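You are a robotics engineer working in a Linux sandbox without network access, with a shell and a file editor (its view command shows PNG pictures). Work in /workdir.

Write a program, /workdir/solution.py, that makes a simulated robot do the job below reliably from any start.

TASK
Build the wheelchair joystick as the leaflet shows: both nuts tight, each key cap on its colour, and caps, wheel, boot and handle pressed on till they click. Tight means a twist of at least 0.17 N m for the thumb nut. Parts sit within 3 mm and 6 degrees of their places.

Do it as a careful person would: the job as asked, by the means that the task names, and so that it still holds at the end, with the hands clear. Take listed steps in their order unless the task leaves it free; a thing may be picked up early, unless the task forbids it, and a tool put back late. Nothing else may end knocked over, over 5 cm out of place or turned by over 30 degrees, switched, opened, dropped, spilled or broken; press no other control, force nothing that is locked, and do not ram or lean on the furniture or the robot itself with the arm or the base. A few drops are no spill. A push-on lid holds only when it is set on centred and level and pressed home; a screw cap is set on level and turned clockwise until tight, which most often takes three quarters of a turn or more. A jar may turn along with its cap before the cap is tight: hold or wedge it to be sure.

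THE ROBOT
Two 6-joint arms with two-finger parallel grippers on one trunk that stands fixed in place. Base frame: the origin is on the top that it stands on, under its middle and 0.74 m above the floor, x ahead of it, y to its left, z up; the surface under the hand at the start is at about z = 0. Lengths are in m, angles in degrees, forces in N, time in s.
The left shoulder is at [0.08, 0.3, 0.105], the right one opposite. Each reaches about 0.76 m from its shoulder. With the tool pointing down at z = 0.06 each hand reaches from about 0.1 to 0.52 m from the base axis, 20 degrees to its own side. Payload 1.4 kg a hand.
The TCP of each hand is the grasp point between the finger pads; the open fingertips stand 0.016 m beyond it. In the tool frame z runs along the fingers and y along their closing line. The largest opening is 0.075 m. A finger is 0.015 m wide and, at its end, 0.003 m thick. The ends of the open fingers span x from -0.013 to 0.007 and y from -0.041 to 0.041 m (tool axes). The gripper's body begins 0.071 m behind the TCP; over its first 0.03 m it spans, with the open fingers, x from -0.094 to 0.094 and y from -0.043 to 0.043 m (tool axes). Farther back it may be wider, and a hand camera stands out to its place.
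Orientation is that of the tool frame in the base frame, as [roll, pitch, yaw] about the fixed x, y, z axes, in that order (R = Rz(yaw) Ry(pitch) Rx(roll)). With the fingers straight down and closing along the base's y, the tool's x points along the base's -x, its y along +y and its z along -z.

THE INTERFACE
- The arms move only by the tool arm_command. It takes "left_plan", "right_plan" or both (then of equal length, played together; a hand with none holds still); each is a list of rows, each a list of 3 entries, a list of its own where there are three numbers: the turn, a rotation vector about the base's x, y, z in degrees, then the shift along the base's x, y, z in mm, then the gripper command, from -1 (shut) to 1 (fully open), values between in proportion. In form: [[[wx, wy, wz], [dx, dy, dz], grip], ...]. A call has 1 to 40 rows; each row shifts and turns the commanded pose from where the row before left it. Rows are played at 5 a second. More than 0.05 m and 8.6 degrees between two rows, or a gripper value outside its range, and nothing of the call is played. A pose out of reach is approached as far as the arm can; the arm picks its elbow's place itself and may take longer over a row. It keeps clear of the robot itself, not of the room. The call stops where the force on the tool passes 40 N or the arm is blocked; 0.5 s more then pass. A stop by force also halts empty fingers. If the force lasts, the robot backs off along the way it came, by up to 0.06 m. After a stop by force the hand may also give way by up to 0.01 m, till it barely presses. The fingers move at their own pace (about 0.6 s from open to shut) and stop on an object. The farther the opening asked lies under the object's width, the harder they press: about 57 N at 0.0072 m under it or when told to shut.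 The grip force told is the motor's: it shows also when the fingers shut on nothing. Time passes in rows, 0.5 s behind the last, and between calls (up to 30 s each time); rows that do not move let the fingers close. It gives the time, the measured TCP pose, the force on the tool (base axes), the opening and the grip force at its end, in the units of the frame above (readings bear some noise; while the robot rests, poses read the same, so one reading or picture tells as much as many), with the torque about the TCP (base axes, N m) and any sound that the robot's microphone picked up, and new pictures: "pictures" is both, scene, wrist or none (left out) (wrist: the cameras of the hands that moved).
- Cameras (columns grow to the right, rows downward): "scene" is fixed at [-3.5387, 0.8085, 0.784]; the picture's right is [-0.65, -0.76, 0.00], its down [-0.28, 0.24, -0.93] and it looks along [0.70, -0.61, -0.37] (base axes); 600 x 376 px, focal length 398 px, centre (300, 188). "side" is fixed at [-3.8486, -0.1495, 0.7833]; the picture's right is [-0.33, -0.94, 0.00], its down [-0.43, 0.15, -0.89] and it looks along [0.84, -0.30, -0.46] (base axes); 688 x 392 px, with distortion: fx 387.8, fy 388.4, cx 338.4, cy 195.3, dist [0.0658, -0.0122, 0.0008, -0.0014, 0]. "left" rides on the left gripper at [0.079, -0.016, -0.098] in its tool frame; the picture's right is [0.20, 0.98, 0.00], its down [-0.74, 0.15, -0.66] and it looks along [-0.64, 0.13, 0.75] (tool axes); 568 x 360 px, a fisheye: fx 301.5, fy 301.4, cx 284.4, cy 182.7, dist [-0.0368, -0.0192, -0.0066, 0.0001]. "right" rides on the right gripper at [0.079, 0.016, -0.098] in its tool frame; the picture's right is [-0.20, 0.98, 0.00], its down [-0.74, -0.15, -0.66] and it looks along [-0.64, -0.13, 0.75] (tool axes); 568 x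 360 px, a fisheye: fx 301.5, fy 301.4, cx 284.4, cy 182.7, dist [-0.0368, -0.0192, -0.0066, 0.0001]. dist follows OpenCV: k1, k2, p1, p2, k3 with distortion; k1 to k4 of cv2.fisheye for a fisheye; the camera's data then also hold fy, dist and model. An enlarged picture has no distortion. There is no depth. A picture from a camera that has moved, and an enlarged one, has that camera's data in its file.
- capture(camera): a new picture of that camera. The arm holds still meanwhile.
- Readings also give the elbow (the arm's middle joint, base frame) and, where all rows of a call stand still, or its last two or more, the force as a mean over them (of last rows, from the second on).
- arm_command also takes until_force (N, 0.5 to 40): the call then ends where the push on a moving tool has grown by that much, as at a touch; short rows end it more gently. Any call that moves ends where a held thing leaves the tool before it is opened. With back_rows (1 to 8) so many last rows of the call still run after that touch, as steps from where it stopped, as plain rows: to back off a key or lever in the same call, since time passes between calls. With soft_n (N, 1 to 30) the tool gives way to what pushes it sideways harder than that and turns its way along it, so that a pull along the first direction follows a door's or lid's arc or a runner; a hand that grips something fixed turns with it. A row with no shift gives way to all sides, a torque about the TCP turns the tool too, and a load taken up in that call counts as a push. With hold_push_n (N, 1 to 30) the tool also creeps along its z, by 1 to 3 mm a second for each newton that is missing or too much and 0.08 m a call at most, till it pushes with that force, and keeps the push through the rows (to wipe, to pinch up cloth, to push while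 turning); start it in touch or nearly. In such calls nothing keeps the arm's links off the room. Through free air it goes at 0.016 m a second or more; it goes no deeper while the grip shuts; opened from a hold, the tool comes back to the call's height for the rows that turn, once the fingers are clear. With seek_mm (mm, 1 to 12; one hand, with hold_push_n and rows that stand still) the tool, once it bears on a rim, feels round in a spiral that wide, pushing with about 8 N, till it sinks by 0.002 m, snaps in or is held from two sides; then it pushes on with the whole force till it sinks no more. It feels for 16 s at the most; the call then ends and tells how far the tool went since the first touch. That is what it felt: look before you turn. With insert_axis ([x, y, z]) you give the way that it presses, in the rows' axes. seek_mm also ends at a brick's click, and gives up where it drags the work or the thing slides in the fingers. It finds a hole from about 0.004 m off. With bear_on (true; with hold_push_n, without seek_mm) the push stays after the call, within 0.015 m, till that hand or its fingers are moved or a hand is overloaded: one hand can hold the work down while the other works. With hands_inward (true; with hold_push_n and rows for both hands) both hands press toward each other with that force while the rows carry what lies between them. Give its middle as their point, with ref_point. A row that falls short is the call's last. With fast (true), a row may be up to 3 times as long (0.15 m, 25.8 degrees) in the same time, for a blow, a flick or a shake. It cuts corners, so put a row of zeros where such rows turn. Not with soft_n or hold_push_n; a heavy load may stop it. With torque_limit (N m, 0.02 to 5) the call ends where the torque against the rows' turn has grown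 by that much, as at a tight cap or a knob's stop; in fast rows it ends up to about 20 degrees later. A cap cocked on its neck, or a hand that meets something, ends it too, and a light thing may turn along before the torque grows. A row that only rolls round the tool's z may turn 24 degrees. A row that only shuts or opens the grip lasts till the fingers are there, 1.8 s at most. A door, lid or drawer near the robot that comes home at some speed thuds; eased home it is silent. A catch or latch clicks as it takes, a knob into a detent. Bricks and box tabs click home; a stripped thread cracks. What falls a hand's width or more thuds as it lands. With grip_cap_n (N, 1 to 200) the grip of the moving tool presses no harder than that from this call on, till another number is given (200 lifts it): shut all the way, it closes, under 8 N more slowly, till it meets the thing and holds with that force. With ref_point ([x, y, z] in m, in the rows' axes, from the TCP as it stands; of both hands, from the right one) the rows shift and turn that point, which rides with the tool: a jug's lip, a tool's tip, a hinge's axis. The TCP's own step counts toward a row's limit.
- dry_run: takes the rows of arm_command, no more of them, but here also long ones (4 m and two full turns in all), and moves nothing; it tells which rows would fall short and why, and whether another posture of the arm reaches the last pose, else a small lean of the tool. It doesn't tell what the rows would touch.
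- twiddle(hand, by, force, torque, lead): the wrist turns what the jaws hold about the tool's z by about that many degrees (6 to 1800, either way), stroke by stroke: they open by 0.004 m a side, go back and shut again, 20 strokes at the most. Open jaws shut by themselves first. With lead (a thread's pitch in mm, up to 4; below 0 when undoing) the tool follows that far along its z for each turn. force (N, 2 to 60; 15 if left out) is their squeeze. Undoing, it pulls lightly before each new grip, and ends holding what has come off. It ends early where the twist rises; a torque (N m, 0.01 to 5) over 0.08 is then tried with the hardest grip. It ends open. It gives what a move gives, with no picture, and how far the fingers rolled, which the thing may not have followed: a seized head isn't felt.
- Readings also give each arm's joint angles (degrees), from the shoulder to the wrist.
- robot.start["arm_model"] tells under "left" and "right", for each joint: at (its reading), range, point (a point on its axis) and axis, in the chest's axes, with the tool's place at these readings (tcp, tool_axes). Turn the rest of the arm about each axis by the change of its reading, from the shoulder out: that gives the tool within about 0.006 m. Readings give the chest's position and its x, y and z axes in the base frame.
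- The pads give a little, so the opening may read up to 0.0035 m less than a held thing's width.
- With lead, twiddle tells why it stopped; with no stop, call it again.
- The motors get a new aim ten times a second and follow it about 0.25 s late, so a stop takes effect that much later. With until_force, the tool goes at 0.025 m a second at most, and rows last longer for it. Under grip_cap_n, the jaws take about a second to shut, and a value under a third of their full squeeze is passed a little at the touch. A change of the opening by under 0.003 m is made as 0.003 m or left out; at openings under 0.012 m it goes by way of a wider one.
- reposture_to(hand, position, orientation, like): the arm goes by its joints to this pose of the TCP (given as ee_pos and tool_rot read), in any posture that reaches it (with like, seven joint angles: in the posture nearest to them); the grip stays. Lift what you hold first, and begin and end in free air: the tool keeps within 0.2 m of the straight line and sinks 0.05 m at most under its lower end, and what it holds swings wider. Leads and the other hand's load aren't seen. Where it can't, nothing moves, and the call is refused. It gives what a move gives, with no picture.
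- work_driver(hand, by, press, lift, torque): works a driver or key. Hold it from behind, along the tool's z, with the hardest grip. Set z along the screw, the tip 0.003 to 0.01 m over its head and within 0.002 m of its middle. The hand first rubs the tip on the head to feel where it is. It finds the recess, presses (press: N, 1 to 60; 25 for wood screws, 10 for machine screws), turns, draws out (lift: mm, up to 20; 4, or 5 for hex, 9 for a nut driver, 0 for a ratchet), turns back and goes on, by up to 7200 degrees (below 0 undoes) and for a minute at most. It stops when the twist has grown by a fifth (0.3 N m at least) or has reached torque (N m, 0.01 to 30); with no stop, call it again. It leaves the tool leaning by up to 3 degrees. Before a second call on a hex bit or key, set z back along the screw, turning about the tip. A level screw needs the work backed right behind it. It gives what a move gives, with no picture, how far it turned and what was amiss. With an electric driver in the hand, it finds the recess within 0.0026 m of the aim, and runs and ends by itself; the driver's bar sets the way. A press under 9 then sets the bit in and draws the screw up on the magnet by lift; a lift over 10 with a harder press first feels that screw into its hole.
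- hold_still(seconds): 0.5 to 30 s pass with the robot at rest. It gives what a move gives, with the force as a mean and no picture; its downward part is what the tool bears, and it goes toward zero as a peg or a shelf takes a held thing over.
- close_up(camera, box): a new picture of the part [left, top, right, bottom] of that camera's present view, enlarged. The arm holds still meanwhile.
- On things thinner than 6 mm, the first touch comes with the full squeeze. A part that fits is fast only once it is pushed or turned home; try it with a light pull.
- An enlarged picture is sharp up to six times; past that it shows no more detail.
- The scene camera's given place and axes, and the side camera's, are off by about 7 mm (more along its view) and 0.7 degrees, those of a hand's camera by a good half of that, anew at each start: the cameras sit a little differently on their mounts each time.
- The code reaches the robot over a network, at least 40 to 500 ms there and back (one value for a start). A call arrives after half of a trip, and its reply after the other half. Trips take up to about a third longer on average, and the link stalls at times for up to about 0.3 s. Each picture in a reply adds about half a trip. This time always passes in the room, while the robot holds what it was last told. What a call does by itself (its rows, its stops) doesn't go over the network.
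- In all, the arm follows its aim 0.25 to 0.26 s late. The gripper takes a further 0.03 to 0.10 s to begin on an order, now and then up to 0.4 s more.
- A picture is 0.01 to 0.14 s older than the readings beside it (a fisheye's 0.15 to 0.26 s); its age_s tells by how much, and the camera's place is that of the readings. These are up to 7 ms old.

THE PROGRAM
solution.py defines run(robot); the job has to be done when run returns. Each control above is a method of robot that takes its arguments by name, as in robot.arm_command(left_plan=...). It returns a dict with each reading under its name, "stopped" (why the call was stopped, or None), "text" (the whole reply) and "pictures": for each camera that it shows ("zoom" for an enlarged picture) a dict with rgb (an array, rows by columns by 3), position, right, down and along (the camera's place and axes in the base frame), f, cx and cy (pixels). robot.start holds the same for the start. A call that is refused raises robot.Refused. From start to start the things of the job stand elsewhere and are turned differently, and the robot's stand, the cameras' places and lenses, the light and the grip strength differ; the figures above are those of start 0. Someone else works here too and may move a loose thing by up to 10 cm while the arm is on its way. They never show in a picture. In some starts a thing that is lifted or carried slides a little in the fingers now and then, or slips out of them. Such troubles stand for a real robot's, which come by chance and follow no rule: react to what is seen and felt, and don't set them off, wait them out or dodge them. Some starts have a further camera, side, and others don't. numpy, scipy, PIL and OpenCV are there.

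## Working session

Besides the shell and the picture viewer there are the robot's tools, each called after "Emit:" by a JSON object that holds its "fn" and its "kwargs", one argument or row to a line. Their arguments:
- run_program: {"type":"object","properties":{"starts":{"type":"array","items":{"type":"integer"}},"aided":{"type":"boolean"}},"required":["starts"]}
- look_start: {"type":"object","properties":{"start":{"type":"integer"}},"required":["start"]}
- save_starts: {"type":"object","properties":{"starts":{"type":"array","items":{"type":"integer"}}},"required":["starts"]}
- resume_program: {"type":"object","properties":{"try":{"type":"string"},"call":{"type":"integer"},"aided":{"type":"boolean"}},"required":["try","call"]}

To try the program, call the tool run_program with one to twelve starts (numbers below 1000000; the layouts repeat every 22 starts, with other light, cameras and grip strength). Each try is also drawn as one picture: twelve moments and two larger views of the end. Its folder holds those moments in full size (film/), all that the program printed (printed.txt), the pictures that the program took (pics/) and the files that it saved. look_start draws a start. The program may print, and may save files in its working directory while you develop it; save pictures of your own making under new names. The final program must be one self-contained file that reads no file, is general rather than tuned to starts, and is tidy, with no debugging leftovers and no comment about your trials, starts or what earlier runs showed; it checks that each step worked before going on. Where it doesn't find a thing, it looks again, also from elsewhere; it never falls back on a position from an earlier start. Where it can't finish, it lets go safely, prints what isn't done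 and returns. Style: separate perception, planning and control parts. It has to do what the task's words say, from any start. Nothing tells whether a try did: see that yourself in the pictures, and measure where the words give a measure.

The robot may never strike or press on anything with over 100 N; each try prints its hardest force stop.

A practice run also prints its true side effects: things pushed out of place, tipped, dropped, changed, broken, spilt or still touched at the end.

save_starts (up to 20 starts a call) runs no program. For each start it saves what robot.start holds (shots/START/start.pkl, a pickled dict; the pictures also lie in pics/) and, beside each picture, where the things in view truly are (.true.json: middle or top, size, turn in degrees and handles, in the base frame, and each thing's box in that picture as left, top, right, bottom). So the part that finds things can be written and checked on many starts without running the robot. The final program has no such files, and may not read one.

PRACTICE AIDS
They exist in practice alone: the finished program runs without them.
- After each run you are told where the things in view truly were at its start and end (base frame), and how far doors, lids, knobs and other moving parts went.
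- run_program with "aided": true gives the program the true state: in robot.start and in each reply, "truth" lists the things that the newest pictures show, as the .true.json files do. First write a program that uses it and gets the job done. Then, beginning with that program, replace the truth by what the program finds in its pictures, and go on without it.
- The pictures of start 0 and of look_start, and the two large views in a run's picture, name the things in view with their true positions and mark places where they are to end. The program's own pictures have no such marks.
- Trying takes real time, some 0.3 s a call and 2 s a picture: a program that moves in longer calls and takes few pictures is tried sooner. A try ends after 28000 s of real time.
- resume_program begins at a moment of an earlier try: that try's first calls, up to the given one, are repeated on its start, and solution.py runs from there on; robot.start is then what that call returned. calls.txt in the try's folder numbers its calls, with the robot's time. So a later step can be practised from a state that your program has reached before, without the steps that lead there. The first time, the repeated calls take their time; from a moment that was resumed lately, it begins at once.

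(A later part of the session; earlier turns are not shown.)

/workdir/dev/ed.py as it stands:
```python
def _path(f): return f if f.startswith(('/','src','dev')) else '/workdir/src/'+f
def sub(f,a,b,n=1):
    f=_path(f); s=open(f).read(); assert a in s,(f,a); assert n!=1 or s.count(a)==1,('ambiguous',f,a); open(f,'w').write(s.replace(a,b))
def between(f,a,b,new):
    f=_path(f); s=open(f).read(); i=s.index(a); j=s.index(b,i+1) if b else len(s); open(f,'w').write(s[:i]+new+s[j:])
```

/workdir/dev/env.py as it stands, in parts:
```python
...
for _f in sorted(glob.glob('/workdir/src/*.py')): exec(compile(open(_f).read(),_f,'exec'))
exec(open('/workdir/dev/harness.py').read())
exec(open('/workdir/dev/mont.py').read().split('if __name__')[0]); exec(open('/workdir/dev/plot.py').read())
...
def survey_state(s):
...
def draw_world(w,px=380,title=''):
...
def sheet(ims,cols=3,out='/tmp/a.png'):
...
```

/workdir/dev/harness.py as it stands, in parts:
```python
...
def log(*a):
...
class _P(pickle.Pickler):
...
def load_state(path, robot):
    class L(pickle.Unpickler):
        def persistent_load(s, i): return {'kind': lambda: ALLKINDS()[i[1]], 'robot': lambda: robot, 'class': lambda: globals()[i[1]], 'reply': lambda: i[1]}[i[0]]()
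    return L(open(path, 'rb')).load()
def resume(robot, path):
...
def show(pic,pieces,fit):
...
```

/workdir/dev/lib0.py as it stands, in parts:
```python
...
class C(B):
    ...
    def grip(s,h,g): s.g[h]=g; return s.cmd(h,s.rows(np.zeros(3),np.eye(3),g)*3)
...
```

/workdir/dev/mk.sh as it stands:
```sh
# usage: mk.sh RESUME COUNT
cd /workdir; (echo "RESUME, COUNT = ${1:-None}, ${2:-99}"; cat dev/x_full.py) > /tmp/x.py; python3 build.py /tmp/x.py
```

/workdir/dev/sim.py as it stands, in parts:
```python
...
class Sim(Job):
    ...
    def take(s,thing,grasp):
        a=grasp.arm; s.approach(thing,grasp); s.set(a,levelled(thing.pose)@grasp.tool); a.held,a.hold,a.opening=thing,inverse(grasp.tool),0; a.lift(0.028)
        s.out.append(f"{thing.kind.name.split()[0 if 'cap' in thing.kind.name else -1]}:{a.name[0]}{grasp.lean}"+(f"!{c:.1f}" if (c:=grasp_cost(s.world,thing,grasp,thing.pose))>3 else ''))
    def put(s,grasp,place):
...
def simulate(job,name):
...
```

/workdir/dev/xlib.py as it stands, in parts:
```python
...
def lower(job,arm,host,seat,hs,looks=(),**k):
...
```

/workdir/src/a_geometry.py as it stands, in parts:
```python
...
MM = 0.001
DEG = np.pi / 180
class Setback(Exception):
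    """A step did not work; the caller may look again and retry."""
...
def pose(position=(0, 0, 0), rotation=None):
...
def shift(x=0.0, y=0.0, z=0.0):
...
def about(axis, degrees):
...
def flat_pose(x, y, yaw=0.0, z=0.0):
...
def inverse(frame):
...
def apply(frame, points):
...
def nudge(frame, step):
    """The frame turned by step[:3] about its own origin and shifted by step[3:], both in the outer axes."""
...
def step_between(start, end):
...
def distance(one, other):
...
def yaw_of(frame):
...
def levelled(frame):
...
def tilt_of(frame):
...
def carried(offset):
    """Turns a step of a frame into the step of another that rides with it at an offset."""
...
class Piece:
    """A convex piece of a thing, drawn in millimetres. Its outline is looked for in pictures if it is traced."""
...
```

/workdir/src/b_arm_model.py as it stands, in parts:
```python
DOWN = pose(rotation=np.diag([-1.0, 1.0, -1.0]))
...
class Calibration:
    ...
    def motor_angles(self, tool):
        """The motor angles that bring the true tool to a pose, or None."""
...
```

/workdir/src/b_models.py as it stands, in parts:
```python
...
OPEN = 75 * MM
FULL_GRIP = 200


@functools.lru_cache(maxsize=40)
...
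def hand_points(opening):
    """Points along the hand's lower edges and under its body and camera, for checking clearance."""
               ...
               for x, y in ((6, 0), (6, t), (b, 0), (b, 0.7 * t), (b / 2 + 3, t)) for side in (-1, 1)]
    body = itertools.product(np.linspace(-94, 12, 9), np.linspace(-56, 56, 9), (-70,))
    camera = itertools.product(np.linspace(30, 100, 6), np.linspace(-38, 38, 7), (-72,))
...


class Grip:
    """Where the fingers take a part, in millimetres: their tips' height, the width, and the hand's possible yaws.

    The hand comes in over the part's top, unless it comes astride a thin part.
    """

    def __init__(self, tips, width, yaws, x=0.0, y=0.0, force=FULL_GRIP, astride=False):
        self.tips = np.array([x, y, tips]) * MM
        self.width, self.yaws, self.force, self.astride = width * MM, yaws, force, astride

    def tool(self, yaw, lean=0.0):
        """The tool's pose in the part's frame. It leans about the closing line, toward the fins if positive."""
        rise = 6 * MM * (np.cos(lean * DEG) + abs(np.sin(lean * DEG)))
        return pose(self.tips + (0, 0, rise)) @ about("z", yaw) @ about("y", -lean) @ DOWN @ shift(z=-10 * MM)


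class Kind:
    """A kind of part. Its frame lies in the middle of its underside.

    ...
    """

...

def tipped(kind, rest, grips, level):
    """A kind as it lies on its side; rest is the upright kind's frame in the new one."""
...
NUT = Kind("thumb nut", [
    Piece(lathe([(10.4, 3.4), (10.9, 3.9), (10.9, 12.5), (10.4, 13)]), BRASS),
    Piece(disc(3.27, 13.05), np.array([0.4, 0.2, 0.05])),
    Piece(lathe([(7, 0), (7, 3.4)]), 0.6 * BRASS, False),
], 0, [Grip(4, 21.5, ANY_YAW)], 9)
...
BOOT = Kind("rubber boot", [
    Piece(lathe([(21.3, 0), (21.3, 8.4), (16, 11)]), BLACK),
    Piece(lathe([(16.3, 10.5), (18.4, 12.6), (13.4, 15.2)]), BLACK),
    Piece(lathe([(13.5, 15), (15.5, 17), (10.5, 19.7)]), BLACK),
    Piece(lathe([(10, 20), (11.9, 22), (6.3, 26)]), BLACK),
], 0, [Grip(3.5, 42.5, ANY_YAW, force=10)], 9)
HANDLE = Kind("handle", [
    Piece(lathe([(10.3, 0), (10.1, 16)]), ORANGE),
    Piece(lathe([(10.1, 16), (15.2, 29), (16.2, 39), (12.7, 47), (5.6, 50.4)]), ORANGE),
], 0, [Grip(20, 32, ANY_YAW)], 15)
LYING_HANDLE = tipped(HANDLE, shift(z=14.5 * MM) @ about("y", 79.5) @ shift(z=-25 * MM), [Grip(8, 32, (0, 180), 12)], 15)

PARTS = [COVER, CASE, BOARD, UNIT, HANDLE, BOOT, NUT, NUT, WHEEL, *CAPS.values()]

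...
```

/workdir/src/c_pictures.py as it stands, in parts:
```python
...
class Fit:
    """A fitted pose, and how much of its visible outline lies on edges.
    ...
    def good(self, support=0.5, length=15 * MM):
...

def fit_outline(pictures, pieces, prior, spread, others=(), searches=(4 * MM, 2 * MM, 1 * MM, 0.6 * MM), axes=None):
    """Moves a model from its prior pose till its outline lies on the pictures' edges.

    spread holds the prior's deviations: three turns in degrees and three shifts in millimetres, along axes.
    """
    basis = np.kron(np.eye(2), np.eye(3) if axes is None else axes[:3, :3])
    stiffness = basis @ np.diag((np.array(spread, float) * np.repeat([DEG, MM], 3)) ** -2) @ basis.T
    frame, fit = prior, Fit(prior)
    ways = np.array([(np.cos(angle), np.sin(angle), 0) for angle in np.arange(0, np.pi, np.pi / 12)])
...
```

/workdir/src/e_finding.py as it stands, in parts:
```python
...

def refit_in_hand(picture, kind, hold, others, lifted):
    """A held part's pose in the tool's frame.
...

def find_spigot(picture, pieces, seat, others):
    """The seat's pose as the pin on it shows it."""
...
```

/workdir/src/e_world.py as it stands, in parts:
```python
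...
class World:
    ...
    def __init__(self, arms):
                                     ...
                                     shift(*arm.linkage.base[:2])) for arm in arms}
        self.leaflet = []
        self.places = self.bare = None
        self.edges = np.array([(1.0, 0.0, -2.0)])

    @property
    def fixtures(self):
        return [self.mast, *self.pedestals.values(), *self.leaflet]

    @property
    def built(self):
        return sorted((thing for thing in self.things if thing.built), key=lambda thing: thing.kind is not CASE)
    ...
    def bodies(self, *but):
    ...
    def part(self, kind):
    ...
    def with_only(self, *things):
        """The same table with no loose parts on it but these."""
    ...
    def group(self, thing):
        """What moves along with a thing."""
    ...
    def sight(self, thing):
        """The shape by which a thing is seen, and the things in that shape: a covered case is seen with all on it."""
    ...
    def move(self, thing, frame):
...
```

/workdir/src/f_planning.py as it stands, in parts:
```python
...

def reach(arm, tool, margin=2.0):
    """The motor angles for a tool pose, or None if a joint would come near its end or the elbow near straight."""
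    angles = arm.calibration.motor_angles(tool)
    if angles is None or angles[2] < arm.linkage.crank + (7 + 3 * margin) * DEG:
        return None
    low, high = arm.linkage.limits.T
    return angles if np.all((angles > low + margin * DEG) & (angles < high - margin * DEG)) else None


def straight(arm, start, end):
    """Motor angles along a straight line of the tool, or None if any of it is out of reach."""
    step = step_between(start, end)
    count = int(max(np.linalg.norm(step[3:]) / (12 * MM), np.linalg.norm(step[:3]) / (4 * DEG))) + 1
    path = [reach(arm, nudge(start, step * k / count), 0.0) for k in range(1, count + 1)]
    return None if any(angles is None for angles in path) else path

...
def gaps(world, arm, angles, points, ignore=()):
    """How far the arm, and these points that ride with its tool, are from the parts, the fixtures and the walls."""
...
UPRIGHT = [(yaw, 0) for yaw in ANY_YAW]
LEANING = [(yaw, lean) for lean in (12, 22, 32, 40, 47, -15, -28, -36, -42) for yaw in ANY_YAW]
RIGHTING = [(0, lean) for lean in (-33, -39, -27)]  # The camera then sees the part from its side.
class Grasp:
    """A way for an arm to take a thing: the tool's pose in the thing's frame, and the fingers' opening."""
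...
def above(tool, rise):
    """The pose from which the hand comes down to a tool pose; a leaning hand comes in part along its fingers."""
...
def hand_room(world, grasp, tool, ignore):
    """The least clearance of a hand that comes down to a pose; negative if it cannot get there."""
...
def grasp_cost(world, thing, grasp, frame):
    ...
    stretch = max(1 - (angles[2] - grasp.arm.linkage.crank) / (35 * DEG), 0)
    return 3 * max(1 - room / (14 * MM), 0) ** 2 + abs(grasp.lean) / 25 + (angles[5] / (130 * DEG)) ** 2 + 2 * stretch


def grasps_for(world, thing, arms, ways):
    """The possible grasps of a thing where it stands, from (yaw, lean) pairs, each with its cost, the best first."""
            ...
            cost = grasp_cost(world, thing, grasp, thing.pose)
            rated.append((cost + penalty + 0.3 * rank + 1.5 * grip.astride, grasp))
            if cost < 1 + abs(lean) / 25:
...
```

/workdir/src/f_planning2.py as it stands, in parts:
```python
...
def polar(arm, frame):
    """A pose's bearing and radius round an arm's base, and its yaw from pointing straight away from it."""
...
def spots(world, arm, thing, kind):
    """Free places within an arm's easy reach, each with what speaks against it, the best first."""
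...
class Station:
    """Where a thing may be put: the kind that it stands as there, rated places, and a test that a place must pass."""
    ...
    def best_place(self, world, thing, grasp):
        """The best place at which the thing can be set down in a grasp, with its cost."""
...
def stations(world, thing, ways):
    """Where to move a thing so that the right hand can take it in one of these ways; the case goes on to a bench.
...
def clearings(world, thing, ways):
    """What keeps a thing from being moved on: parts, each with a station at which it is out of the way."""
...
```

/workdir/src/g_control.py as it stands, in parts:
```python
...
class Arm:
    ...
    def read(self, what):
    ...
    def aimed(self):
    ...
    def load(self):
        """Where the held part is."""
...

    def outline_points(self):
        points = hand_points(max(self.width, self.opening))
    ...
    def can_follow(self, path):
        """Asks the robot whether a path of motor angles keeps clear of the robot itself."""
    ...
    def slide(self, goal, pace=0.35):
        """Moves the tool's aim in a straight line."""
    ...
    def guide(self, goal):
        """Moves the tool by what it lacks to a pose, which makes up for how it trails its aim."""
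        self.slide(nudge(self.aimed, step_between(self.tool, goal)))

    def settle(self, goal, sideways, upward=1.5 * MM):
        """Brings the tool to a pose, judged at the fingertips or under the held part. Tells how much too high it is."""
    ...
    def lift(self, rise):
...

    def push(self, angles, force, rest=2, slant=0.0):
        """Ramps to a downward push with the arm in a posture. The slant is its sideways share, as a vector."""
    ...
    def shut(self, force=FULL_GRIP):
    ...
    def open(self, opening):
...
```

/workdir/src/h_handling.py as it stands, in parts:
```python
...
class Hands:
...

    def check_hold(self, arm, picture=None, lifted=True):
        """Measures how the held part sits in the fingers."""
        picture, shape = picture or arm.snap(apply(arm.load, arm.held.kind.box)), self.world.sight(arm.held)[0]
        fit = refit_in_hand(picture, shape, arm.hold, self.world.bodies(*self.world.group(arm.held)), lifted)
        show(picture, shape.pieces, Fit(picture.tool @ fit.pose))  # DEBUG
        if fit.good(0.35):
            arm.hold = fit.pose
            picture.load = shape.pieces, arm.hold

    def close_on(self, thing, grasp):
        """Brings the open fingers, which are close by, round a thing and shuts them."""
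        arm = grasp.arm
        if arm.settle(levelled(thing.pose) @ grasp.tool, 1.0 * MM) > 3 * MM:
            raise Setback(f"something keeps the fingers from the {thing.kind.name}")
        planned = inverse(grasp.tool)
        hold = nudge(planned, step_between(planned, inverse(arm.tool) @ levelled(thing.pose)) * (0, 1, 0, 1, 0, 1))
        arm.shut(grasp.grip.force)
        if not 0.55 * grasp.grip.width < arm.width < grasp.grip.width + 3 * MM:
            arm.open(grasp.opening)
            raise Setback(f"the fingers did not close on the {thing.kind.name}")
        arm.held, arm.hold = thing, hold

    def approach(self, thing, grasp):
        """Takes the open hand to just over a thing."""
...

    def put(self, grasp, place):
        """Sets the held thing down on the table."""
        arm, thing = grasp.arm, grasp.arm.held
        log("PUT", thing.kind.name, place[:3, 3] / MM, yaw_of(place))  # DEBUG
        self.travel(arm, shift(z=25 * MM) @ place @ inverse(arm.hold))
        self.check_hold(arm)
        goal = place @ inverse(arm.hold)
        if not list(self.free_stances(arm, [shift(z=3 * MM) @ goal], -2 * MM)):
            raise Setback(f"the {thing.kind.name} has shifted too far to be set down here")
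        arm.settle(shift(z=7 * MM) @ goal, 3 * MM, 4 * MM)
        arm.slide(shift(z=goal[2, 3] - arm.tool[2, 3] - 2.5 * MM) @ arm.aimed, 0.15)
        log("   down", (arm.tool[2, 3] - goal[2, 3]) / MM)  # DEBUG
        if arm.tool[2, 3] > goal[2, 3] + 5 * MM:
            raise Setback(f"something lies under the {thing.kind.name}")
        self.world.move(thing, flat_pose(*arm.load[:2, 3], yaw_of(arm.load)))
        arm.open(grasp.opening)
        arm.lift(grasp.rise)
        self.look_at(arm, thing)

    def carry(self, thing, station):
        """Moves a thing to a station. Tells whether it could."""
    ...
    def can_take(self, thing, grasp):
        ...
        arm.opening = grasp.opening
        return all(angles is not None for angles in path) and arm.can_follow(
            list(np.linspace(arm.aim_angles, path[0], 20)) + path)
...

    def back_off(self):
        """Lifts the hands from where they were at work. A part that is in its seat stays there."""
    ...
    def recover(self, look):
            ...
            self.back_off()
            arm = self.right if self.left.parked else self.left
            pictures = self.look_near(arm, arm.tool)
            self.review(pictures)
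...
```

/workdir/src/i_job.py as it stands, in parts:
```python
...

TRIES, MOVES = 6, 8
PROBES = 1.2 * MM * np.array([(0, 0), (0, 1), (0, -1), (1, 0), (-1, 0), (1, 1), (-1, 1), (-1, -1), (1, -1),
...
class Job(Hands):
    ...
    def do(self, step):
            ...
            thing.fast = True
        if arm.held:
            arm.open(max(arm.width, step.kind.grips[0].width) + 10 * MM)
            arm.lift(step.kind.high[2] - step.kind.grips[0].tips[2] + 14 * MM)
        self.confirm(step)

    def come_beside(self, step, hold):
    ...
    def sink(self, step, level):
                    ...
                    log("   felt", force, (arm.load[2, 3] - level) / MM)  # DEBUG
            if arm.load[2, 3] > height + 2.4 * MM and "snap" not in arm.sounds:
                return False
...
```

```bash
cd /workdir; cp -r src src_bak8; cat > /tmp/e.py <<'E'
exec(open('/workdir/dev/ed.py').read())
# outline fit about a pivot
sub('c_pictures.py','''    spread holds the prior's deviations: three turns in degrees and three shifts in millimetres, along axes.
    """
    basis = np.kron(np.eye(2), np.eye(3) if axes is None else axes[:3, :3])
    stiffness = basis @ np.diag((np.array(spread, float) * np.repeat([DEG, MM], 3)) ** -2) @ basis.T
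''','''    spread holds the prior's deviations: three turns in degrees and three shifts in millimetres. They count about the
    model's origin in the base axes, or else about the pivot in its axes.
    """
    basis = np.eye(6) if pivot is None else np.kron(np.eye(2), pivot[:3, :3].T) @ carried((pivot - prior)[:3, 3])
    stiffness = basis.T @ np.diag((np.array(spread, float) * np.repeat([DEG, MM], 3)) ** -2) @ basis
''')
sub('c_pictures.py','searches=(4 * MM, 2 * MM, 1 * MM, 0.6 * MM), axes=None):','searches=(4 * MM, 2 * MM, 1 * MM, 0.6 * MM), pivot=None):')
between('e_finding.py','def refit_in_hand(','def find_spigot(','''def squashed(kind, hold, width):
    """A soft part's pieces as the fingers press them out of round."""
    line, loss = hold[1, :3], 1 - (width + 0.5 * MM) / kind.grips[0].width
    return [Piece((piece.points - loss * np.outer(piece.points @ line, line)) / MM, piece.colour)
            for piece in kind.pieces]


def refit_in_hand(picture, kind, hold, others, lifted):
    """A held part's pose in the tool's frame.

    One camera cannot tell a small part's shift along the pads from a shift downward. But while the part stands on the
    table only the first can happen, and once it is lifted only the second; a big part may then also pitch.
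    """
    pads = pose(apply(picture.tool, PADS)) @ about("z", yaw_of(picture.tool @ about("z", 90)) - 90)
    pieces = squashed(kind, hold, picture.opening) if kind is BOOT else kind.pieces
    big = kind.long or kind.high[2] > 30 * MM
    spread = (0.2, 4, 0.4, 0.3, 0.3, 3) if lifted and big else (0.2, 0.3, 0.4, 0.05, 0.3, 3) if lifted else (
        0.2, 0.3, 0.4, 1.5, 0.3, 0.1)

    def fitted(drop, pitch):
        start = pads @ shift(z=-drop * MM) @ about("y", pitch) @ inverse(pads) @ picture.tool @ hold
        fit = fit_outline([picture], pieces, start, spread, others + [picture.hand],
                          np.array([3, 2, 1, 0.6]) * MM, pads)
        fit.pose = inverse(picture.tool) @ fit.pose
        return fit

    firm = fitted(0, 0)
    slides = itertools.product((0, 4, 8, 12), (0, -7, 7, -15, 15) if big else (0,))
    slid = max([firm, *(fitted(*slide) for slide in slides if lifted and firm.support < 0.8)], key=lambda fit: fit.merit)
    log("   in hand", kind.name, "firm", step_between(hold, firm.pose) / U, firm.support, "slid", step_between(hold, slid.pose) / U, slid.support)  # DEBUG
    fit = slid if slid.good(max(firm.support + 0.15, 0.6)) else firm
    show(picture, pieces, Fit(picture.tool @ fit.pose))  # DEBUG
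    return fit


''')
sub('b_models.py','FULL_GRIP = 200\n','FULL_GRIP = 200\nPADS = np.array([0, 0, 10 * MM])  # Where the fingers bear on a part, in the tool frame.\n')
sub('b_models.py','@ DOWN @ shift(z=-10 * MM)','@ DOWN @ pose(-PADS)')
sub('b_models.py','np.linspace(-94, 12, 9), np.linspace(-56, 56, 9), (-70,))','np.linspace(-94, 12, 13), np.linspace(-56, 56, 11), (-68,))')
# reach
between('f_planning.py','def reach(','def straight(','''def reach(arm, tool, margin=2.0):
    """The motor angles for a tool pose, or None if a joint would come near its end or the elbow near straight.

    The straighter the elbow, the less the wrist can bend down.
    """
    angles = arm.calibration.motor_angles(tool)
    if angles is None or angles[2] < arm.linkage.crank + (7 + 3 * margin) * DEG:
        return None
    if angles[3] + arm.calibration.values[3] > 0.3 * angles[2] + (69.5 - margin / 2) * DEG:
        return None
    low, high = arm.linkage.limits.T
    return angles if np.all((angles > low + margin * DEG) & (angles < high - margin * DEG)) else None


''')
sub('f_planning.py','''    return 3 * max(1 - room / (14 * MM), 0) ** 2 + abs(grasp.lean) / 25 + (angles[5] / (130 * DEG)) ** 2 + 2 * stretch
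''','''    doubt = sum(cost for arm, tried, cost in world.failed_grasps
                if arm is grasp.arm and distance(tried, tool) < 6 * MM and np.abs(tried - tool).max() < 0.15)
    return (3 * max(1 - room / (14 * MM), 0) ** 2 + abs(grasp.lean) / 25 + (angles[5] / (130 * DEG)) ** 2
            + 2 * stretch + doubt)
''')
sub('e_world.py','        self.leaflet = []\n','        self.leaflet, self.failed_grasps = [], []\n')
sub('g_control.py','''        self.slide(nudge(self.aimed, step_between(self.tool, goal)))

''','''        if distance(self.tool, self.aimed) > 14 * MM:
            raise Setback("the hand does not follow its aim")
        self.slide(nudge(self.aimed, step_between(self.tool, goal)))

''')
sub('g_control.py','''    def outline_points(self):''','''    @property
    def headroom(self):
        """How high over the table the held part's lowest point is."""
        return apply(self.load, self.held.kind.corners)[:, 2].min()

    def outline_points(self):''')
sub('g_control.py','''    def push(self, angles, force, rest=2, slant=0.0):''','''    def lower(self):
        """Lowers the held part till it rests on something."""
        while self.headroom > 0.7 * MM and self.tool[2, 3] - self.aimed[2, 3] < 7 * MM:
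            self.slide(shift(z=-min(self.headroom + 2.5 * MM, 7 * MM)) @ self.aimed, 0.15)

    def push(self, angles, force, rest=2, slant=0.0):''')
# handling
between('h_handling.py','    def check_hold(','    def approach(','''    def check_hold(self, arm, picture=None, lifted=True):
        """Measures how the held part sits in the fingers. Tells whether it could."""
        picture, shape = picture or arm.snap(apply(arm.load, arm.held.kind.box)), self.world.sight(arm.held)[0]
        fit = refit_in_hand(picture, shape, arm.hold, self.world.bodies(*self.world.group(arm.held)), lifted)
        if fit.good(0.35):
            arm.hold = fit.pose
            picture.load = shape.pieces, arm.hold
        return fit.good(0.35)

    def close_on(self, thing, grasp):
        """Brings the open fingers, which are close by, round a thing and shuts them."""
        arm, goal = grasp.arm, levelled(thing.pose) @ grasp.tool
        if arm.settle(goal, 1.0 * MM) > 3 * MM:
            self.world.failed_grasps.append((arm, goal, 2.0))
            raise Setback(f"something keeps the fingers from the {thing.kind.name}")
        arm.shut(grasp.grip.force)
        if not 0.55 * grasp.grip.width < arm.width < grasp.grip.width + 3 * MM:
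            arm.open(grasp.opening)
            raise Setback(f"the fingers did not close on the {thing.kind.name}")
        planned, found = inverse(grasp.tool), inverse(arm.tool) @ levelled(thing.pose)
        arm.held, arm.hold = thing, nudge(planned, step_between(planned, found) * (0, 1, 0, 1, 0, 1))

''')
between('h_handling.py','    def put(','    def carry(','''    def put(self, grasp, place):
        """Sets the held thing down on the table: level if the hand can make up for how it sits, else just gently."""
        arm, thing = grasp.arm, grasp.arm.held
        log("PUT", thing.kind.name, place[:3, 3] / MM, yaw_of(place))  # DEBUG
        lowest = apply(place @ grasp.tool @ arm.hold, thing.kind.corners)[:, 2].min()
        self.travel(arm, shift(z=25 * MM - lowest) @ place @ grasp.tool)
        seen = self.check_hold(arm)
        goal = place @ inverse(arm.hold)
        if seen and list(self.free_stances(arm, [shift(z=3 * MM) @ goal], -2 * MM)):
            arm.settle(shift(z=4.5 * MM) @ goal, 3 * MM, 3 * MM)
        arm.lower()
        log("   down", arm.headroom / MM)  # DEBUG
        if seen and arm.headroom > 5 * MM:
            raise Setback(f"something lies under the {thing.kind.name}")
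        self.world.move(thing, flat_pose(*arm.load[:2, 3], yaw_of(arm.load)))
        arm.open(grasp.opening)
        arm.lift(grasp.rise)
        self.look_at(arm, thing)

''')
between('h_handling.py','        return all(angles is not None for angles in path) and arm.can_follow(','    def back_off(','''        if all(angles is not None for angles in path) and arm.can_follow(
                list(np.linspace(arm.aim_angles, path[0], 20)) + path):
            return True
        self.world.failed_grasps.append((arm, tool, np.inf))
        return False

    def advance(self, thing, ways):
        """Makes one move toward the right hand's being able to take a thing in one of these ways."""
        refused = None
        while refused != len(self.world.failed_grasps):
            refused = len(self.world.failed_grasps)
            moves = itertools.chain(((thing, station) for station in stations(self.world, thing, ways)),
                                    clearings(self.world, thing, ways))
            if any(self.carry(*move) for move in moves):
                return
        raise Setback(f"the {thing.kind.upright.name} cannot be brought within reach")

    def set_aside(self, arm):
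        """Puts down whatever the hand holds, at a free place close by."""
        thing = arm.held
        thing.pose = thing.pose if thing.built else levelled(arm.load)
        station = Station(thing.kind, spots(self.world, arm, thing, thing.kind))
        grasp = Grasp(arm, thing.kind, thing.kind.grips[0], 0, 0)
        for grasp.tool in (inverse(arm.hold), levelled(inverse(arm.hold) @ DOWN) @ DOWN):
            place = station.best_place(self.world, thing, grasp)[1]
            if place is not None:
                return self.put(grasp, place)
        raise Setback(f"there is no room for the {thing.kind.name}")

''')
sub('i_job.py','''                if arm.held:
                    self.let_go(arm)
''','''                if arm.held:
                    arm.lower()
                    arm.open(OPEN)
                    arm.lift(0.06)
''')
sub('i_job.py','TRIES, MOVES = 6, 8','TRIES, MOVES = 10, 8')
sub('i_job.py','''        self.check_hold(arm)
        seen = self.measure''','''        self.check_hold(arm)
        if tilt_of(inverse(arm.hold) @ DOWN) > 12:
            raise Setback(f"the {step.kind.name} has turned in the fingers")
        seen = self.measure''')
sub('i_job.py','''            if arm.load[2, 3] > height + 2.4 * MM and "snap" not in arm.sounds:''','''            if arm.load[2, 3] > max(height + 2.4 * MM, home) and "snap" not in arm.sounds:''')
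sub('i_job.py','''        arm = self.right
        stages = np.linspace''','''        arm, home = self.right, level + step.rest + min((step.mouth - step.rest) / 2, 4 * MM)
        stages = np.linspace''')
sub('dev/harness.py','''    return L(open(path, 'rb')).load()''','''    job = L(open(path, 'rb')).load(); job.world.__dict__.setdefault('failed_grasps', [])
    return job''')
E
python3 /tmp/e.py && grep -n "level)\|axes" src/d_calibration.py | head; sed -n 130,150p src/d_calibration.py; sh dev/simall.sh
```

```text
    mounts = [inverse(picture.told_tool) @ picture.told for picture in pictures]
    calibration.told_mount = nudge(mounts[0], np.median([step_between(mounts[0], mount) for mount in mounts], 0))
    calibration.mount = calibration.seen_mount = calibration.told_mount
    learn_table_colour(calibration, pictures)
    hand = hand_model(round(OPEN / MM))
    typical = copy.copy(pictures[0])
    typical.camera = calibration.told_mount
    typical.colours = np.percentile([picture.colours for picture in pictures], 60, axis=0).astype(np.float32)
    fits = [fit_outline([typical], hand, shift(x * MM, y * MM), (0.01, 0.01, 0.01, 6, 6, 6),
                        searches=np.array([6, 4, 3, 2, 1]) * MM) for x in (-5, 0, 5) for y in (-4, 4)]
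    fit = max(fits, key=lambda fit: fit.support)
    log("fingers", fit.pose[:3, 3] / MM, fit.support)  # DEBUG
    if fit.good():
        calibration.mount = calibration.seen_mount = inverse(fit.pose) @ calibration.told_mount
        at_fingers = carried(-calibration.mount[:3, 3])
        calibration.mount_information = at_fingers.T @ np.diag(np.repeat([0.35 * DEG, 0.6 * MM], 3) ** -2) @ at_fingers
    for picture in pictures:
        calibration.place(picture)


def tint(rgb):
0 FAIL the handle cannot be brought within reach 23s bench(-51,0.29,0) case:r0>(-51,0.29) nut:r-36!3.3>(16,0.30)
1 ok 23s bench(-45,0.28,0) case:r0>(-45,0.28) board:l40>(76,0.30) cover:l0>(76,0.32) handle:l12>(40,0.30) handle:r-33>(40,0.30)
2 ok 23s bench(-51,0.30,10) case:r0>(-51,0.30) board:r-15>(-12,0.32) unit:l0>(80,0.36) handle:r12>(0,0.30) handle:r-27>(0,0.30)
3 ok 18s bench(-33,0.30,0) case:r0>(-33,0.30) cover:l0>(72,0.30) handle:r0>(-68,0.30) handle:r-33>(-68,0.30)
4 ok 11s bench(33,0.27,10) case:r0>(33,0.27) handle:r-33>(-60,0.30)
5 ok 43s bench(33,0.27,0) case:r0>(33,0.27) board:r0>(-16,0.30) unit:r40>(-16,0.30) cover:l0>(72,0.30) nut:r-42!3.0>(-16,0.30) nut:r12>(-16,0.30) handle:r0>(-8,0.30) handle:r-27>(-8,0.30)
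6 ok 22s bench(-48,0.31,10) case:r0>(-48,0.31) board:r0>(52,0.28) handle:r0>(20,0.30) handle:r-27>(20,0.30)
7 ok 15s bench(-42,0.30,10) case:r0>(-42,0.30) boot:r32>(-12,0.30) handle:r-33>(4,0.30)
8 ok 20s bench(-15,0.30,0) case:r0>(-15,0.30) board:r0>(36,0.30) cover:l0>(44,0.30) handle:r0>(-56,0.30) handle:r-33>(-56,0.30)
9 ok 21s bench(-45,0.30,0) case:r0>(-45,0.30) board:r0>(28,0.30) nut:r12>(0,0.30) handle:r12>(-12,0.30) handle:r-33>(-12,0.30)
10 ok 23s bench(-21,0.29,0) case:r0>(-21,0.29) board:r-36>(60,0.24) nut:r32>(28,0.30) handle:r0>(8,0.30) handle:r-33>(8,0.30)
11 ok 28s bench(-54,0.29,0) case:r0>(-54,0.29) board:r-15>(72,0.32) handle:r0>(16,0.30) handle:r-27>(16,0.30)
12 ok 32s bench(-3,0.29,0) case:r22>(-3,0.29) board:l0>(52,0.32) unit:l-36>(76,0.34) cover:l0>(48,0.36) nut:l0>(64,0.30) yellow:l0>(56,0.30) boot:l0>(56,0.30) handle:r-27>(32,0.30)
13 ok 14s bench(-27,0.29,0) case:r0>(-27,0.29) cover:l0>(64,0.34) handle:r-33>(28,0.30)
14 ok 19s bench(-30,0.28,10) case:r0>(-30,0.28) board:l0>(56,0.30) unit:l0>(60,0.30) cover:l0>(60,0.32) handle:r0>(-4,0.30) handle:r-27>(-4,0.30)
15 ok 36s bench(-27,0.29,10) case:r0>(-27,0.29) board:l0>(60,0.32) cover:l0>(72,0.34) green:l0>(68,0.30) wheel:r-28>(76,0.30) boot:l0>(60,0.30) handle:r0>(16,0.30) handle:r-27>(16,0.30)
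16 ok 18s bench(-18,0.30,-10) case:r0>(-18,0.30) board:l0>(72,0.34) handle:r0>(44,0.30) handle:r-27>(44,0.30)
17 ok 22s bench(-27,0.30,-20) case:r0>(-27,0.30) board:r0>(-56,0.30) yellow:r32>(-4,0.30) handle:r0>(-52,0.30) handle:r-33>(-52,0.30)
18 ok 31s bench(0,0.29,0) case:l0>(64,0.38) case:r0>(0,0.29) board:l0>(68,0.32) unit:l0>(68,0.30) cover:l0>(64,0.32) handle:r-15>(68,0.30) handle:r-33>(68,0.30)
19 ok 13s bench(-18,0.29,0) case:r0>(-18,0.29) nut:r32>(4,0.30) handle:r-33>(-40,0.30)
```

```bash
cd /workdir; cat > /tmp/t.py <<'E'
exec(open('/workdir/dev/sim.py').read().split("if __name__")[0])
job=survey_state(0); simulate(job,0); w=job.world; h=w.part(HANDLE)
print([polar(a,h.pose) for a in w.arms])
e=w.with_only(h)
for ways in (UPRIGHT,LEANING,RIGHTING):
  for arm in w.arms:
    print(arm.name,[(round(c,1),g.yaw,g.lean) for c,g in grasps_for(w,h,[arm],ways)])
for arm in w.arms:
  for yaw,lean in UPRIGHT+LEANING:
    if yaw in (0,180):
        g=Grasp(arm,h.kind,h.kind.grips[0],yaw,lean); t=h.pose@g.tool
        st=[reach(arm,above(t,x)) for x in (0,g.rise/3,g.rise,g.rise+0.008)]
        if arm.name=='right': print(yaw,lean,[None if a is None else 1 for a in st], None if st[0] is None else (st[0]/DEG).round(), round(hand_room(w,g,t,[h])/MM,1), None if st[0] is None else np.array(gaps(w,arm,st[0],hand_points(g.opening),[h]))/MM)
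sheet([draw_world(w,600)],1)
E
python3 /tmp/t.py
```

```text
0 FAIL the handle cannot be brought within reach 21s bench(-51,0.29,0) case:r0>(-51,0.29) nut:r-36!3.3>(16,0.30)
[(np.float64(15.73978352830744), np.float64(0.46813867491367367), np.float64(99.30453049700975)), (np.float64(-46.390777958691345), np.float64(0.6532718444058955), np.float64(161.43509198400852))]
right []
left []
right []
left []
right []
left []
0 0 [1, 1, 1, None] [ 24.  47.  61.  69.  -1. -94.] -1000.0 [ 50.     9.33 118.34]
180 0 [1, 1, None, None] [14. 51. 54. 72. -1. 76.] -1000.0 [ 50.    16.99 109.58]
0 12 [1, 1, None, None] [ 20.  49.  57.  73.  11. -99.] -1000.0 [ 50.    18.58 114.39]
180 12 [1, 1, 1, None] [ 18.  48.  58.  69. -13.  80.] -1000.0 [ 50.    11.17 113.09]
0 22 [1, None, None, None] [  16.   52.   52.   78.   20. -103.] -1000.0 [ 50.    19.01 111.51]
180 22 [1, 1, 1, None] [ 22.  47.  60.  68. -23.  84.] -1000.0 [ 50.    -0.24 116.32]
0 32 [None, None, None, None] None -1000.0 None
180 32 [1, 1, 1, None] [ 26.  47.  61.  68. -33.  87.] -1000.0 [ 50.   -11.29 119.72]
0 40 [None, None, None, None] None -1000.0 None
180 40 [1, 1, 1, None] [ 29.  48.  62.  69. -42.  91.] -1000.0 [ 50.   -14.7  122.55]
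0 47 [None, None, None, None] None -1000.0 None
180 47 [1, 1, None, None] [ 31.  50.  61.  71. -48.  95.] -1000.0 [ 50.   -12.08 125.15]
0 -15 [1, 1, 1, 1] [ 30.  48.  63.  67. -16. -88.] -6.8 [ 50.    -6.81 123.55]
180 -15 [1, None, None, None] [ 9. 58. 46. 79. 13. 70.] -1000.0 [ 50.    18.03 106.16]
0 -28 [1, 1, 1, 1] [ 34.  51.  63.  67. -29. -83.] -23.3 [ 50.   -23.26 128.01]
180 -28 [None, None, None, None] None -1000.0 None
0 -36 [1, 1, 1, 1] [ 36.  54.  62.  68. -37. -80.] -37.5 [ 50.   -37.49 130.68]
180 -36 [None, None, None, None] None -1000.0 None
0 -42 [1, 1, 1, None] [ 37.  56.  61.  69. -43. -77.] -1000.0 [ 50.   -48.44 132.67]
180 -42 [None, None, None, None] None -1000.0 None
```

View /tmp/a.png

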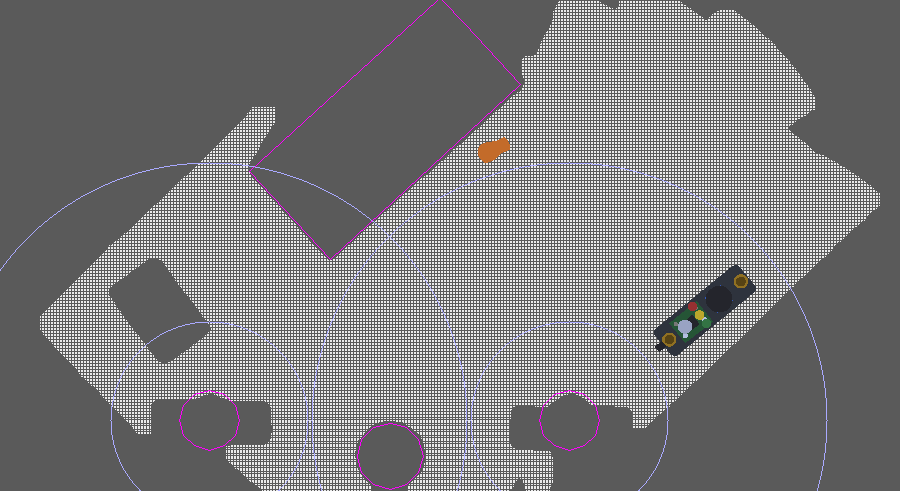

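```bash
cd /workdir; cat > /tmp/e.py <<'E'
exec(open('/workdir/dev/ed.py').read())
between('b_models.py','class Grip:','class Kind:','''class Grip:
    """Where the fingers take a part, in millimetres: their tips' height, the width, and the hand's possible yaws.

    The hand comes in over the part's top, unless it comes astride a thin part. It may be rolled round a lying one.
    """

    def __init__(self, tips, width, yaws, x=0.0, y=0.0, force=FULL_GRIP, astride=False, roll=0.0):
        self.tips = np.array([x, y, tips]) * MM
        self.width, self.yaws, self.force, self.astride, self.roll = width * MM, yaws, force, astride, roll

    def tool(self, yaw, lean=0.0):
        """The tool's pose in the part's frame. It leans about the closing line, its tips ahead if positive."""
        rise = 6 * MM * (np.cos(lean * DEG) + abs(np.sin(lean * DEG)))
        return (pose(self.tips + (0, 0, rise)) @ about("x", self.roll) @ about("z", yaw) @ about("y", -lean)
                @ DOWN @ pose(-PADS))


''')
sub('b_models.py','''LYING_HANDLE = tipped(HANDLE, shift(z=14.5 * MM) @ about("y", 79.5) @ shift(z=-25 * MM), [Grip(8, 32, (0, 180), 12)], 15)
''','''LYING_HANDLE = tipped(HANDLE, shift(z=14.5 * MM) @ about("y", 79.5) @ shift(z=-25 * MM), [
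    Grip(8, 32, (0, 180), 12), *(Grip(10.5, 32, (0, 180), 12, roll=roll) for roll in (-12, 12))], 15)
''')
sub('f_planning.py','0.3 * rank + 1.5 * grip.astride','0.3 * rank + 1.5 * grip.astride + abs(grip.roll) / 12')
sub('dev/sim.py','{grasp.lean}"+','{grasp.lean}{"~"*bool(grasp.grip.roll)}"+')
E
python3 /tmp/e.py; python3 - <<'E'
exec(open('/workdir/dev/env.py').read())
t=NUT.grips[0].tool(0,30); print(t[:3,2], t[:3,0])
E
python3 dev/sim.py 0 3
```

```text
[ 0.5   0.   -0.87] [-0.87  0.   -0.5 ]
0 ok 24s bench(-51,0.29,0) case:r0>(-51,0.29) nut:r-36!3.3>(16,0.30) handle:r0~>(16,0.30) handle:r-33>(16,0.30)
3 ok 20s bench(-33,0.30,0) case:r0>(-33,0.30) cover:l0>(72,0.30) handle:r0>(-68,0.30) handle:r-33>(-68,0.30)
```

```bash
cd /workdir; sed -i 's/It leans about the closing line, its tips ahead if positive\./A positive lean, about the closing line, lowers the camera./' src/b_models.py; sh dev/mk.sh
```

```text
(no output)
```

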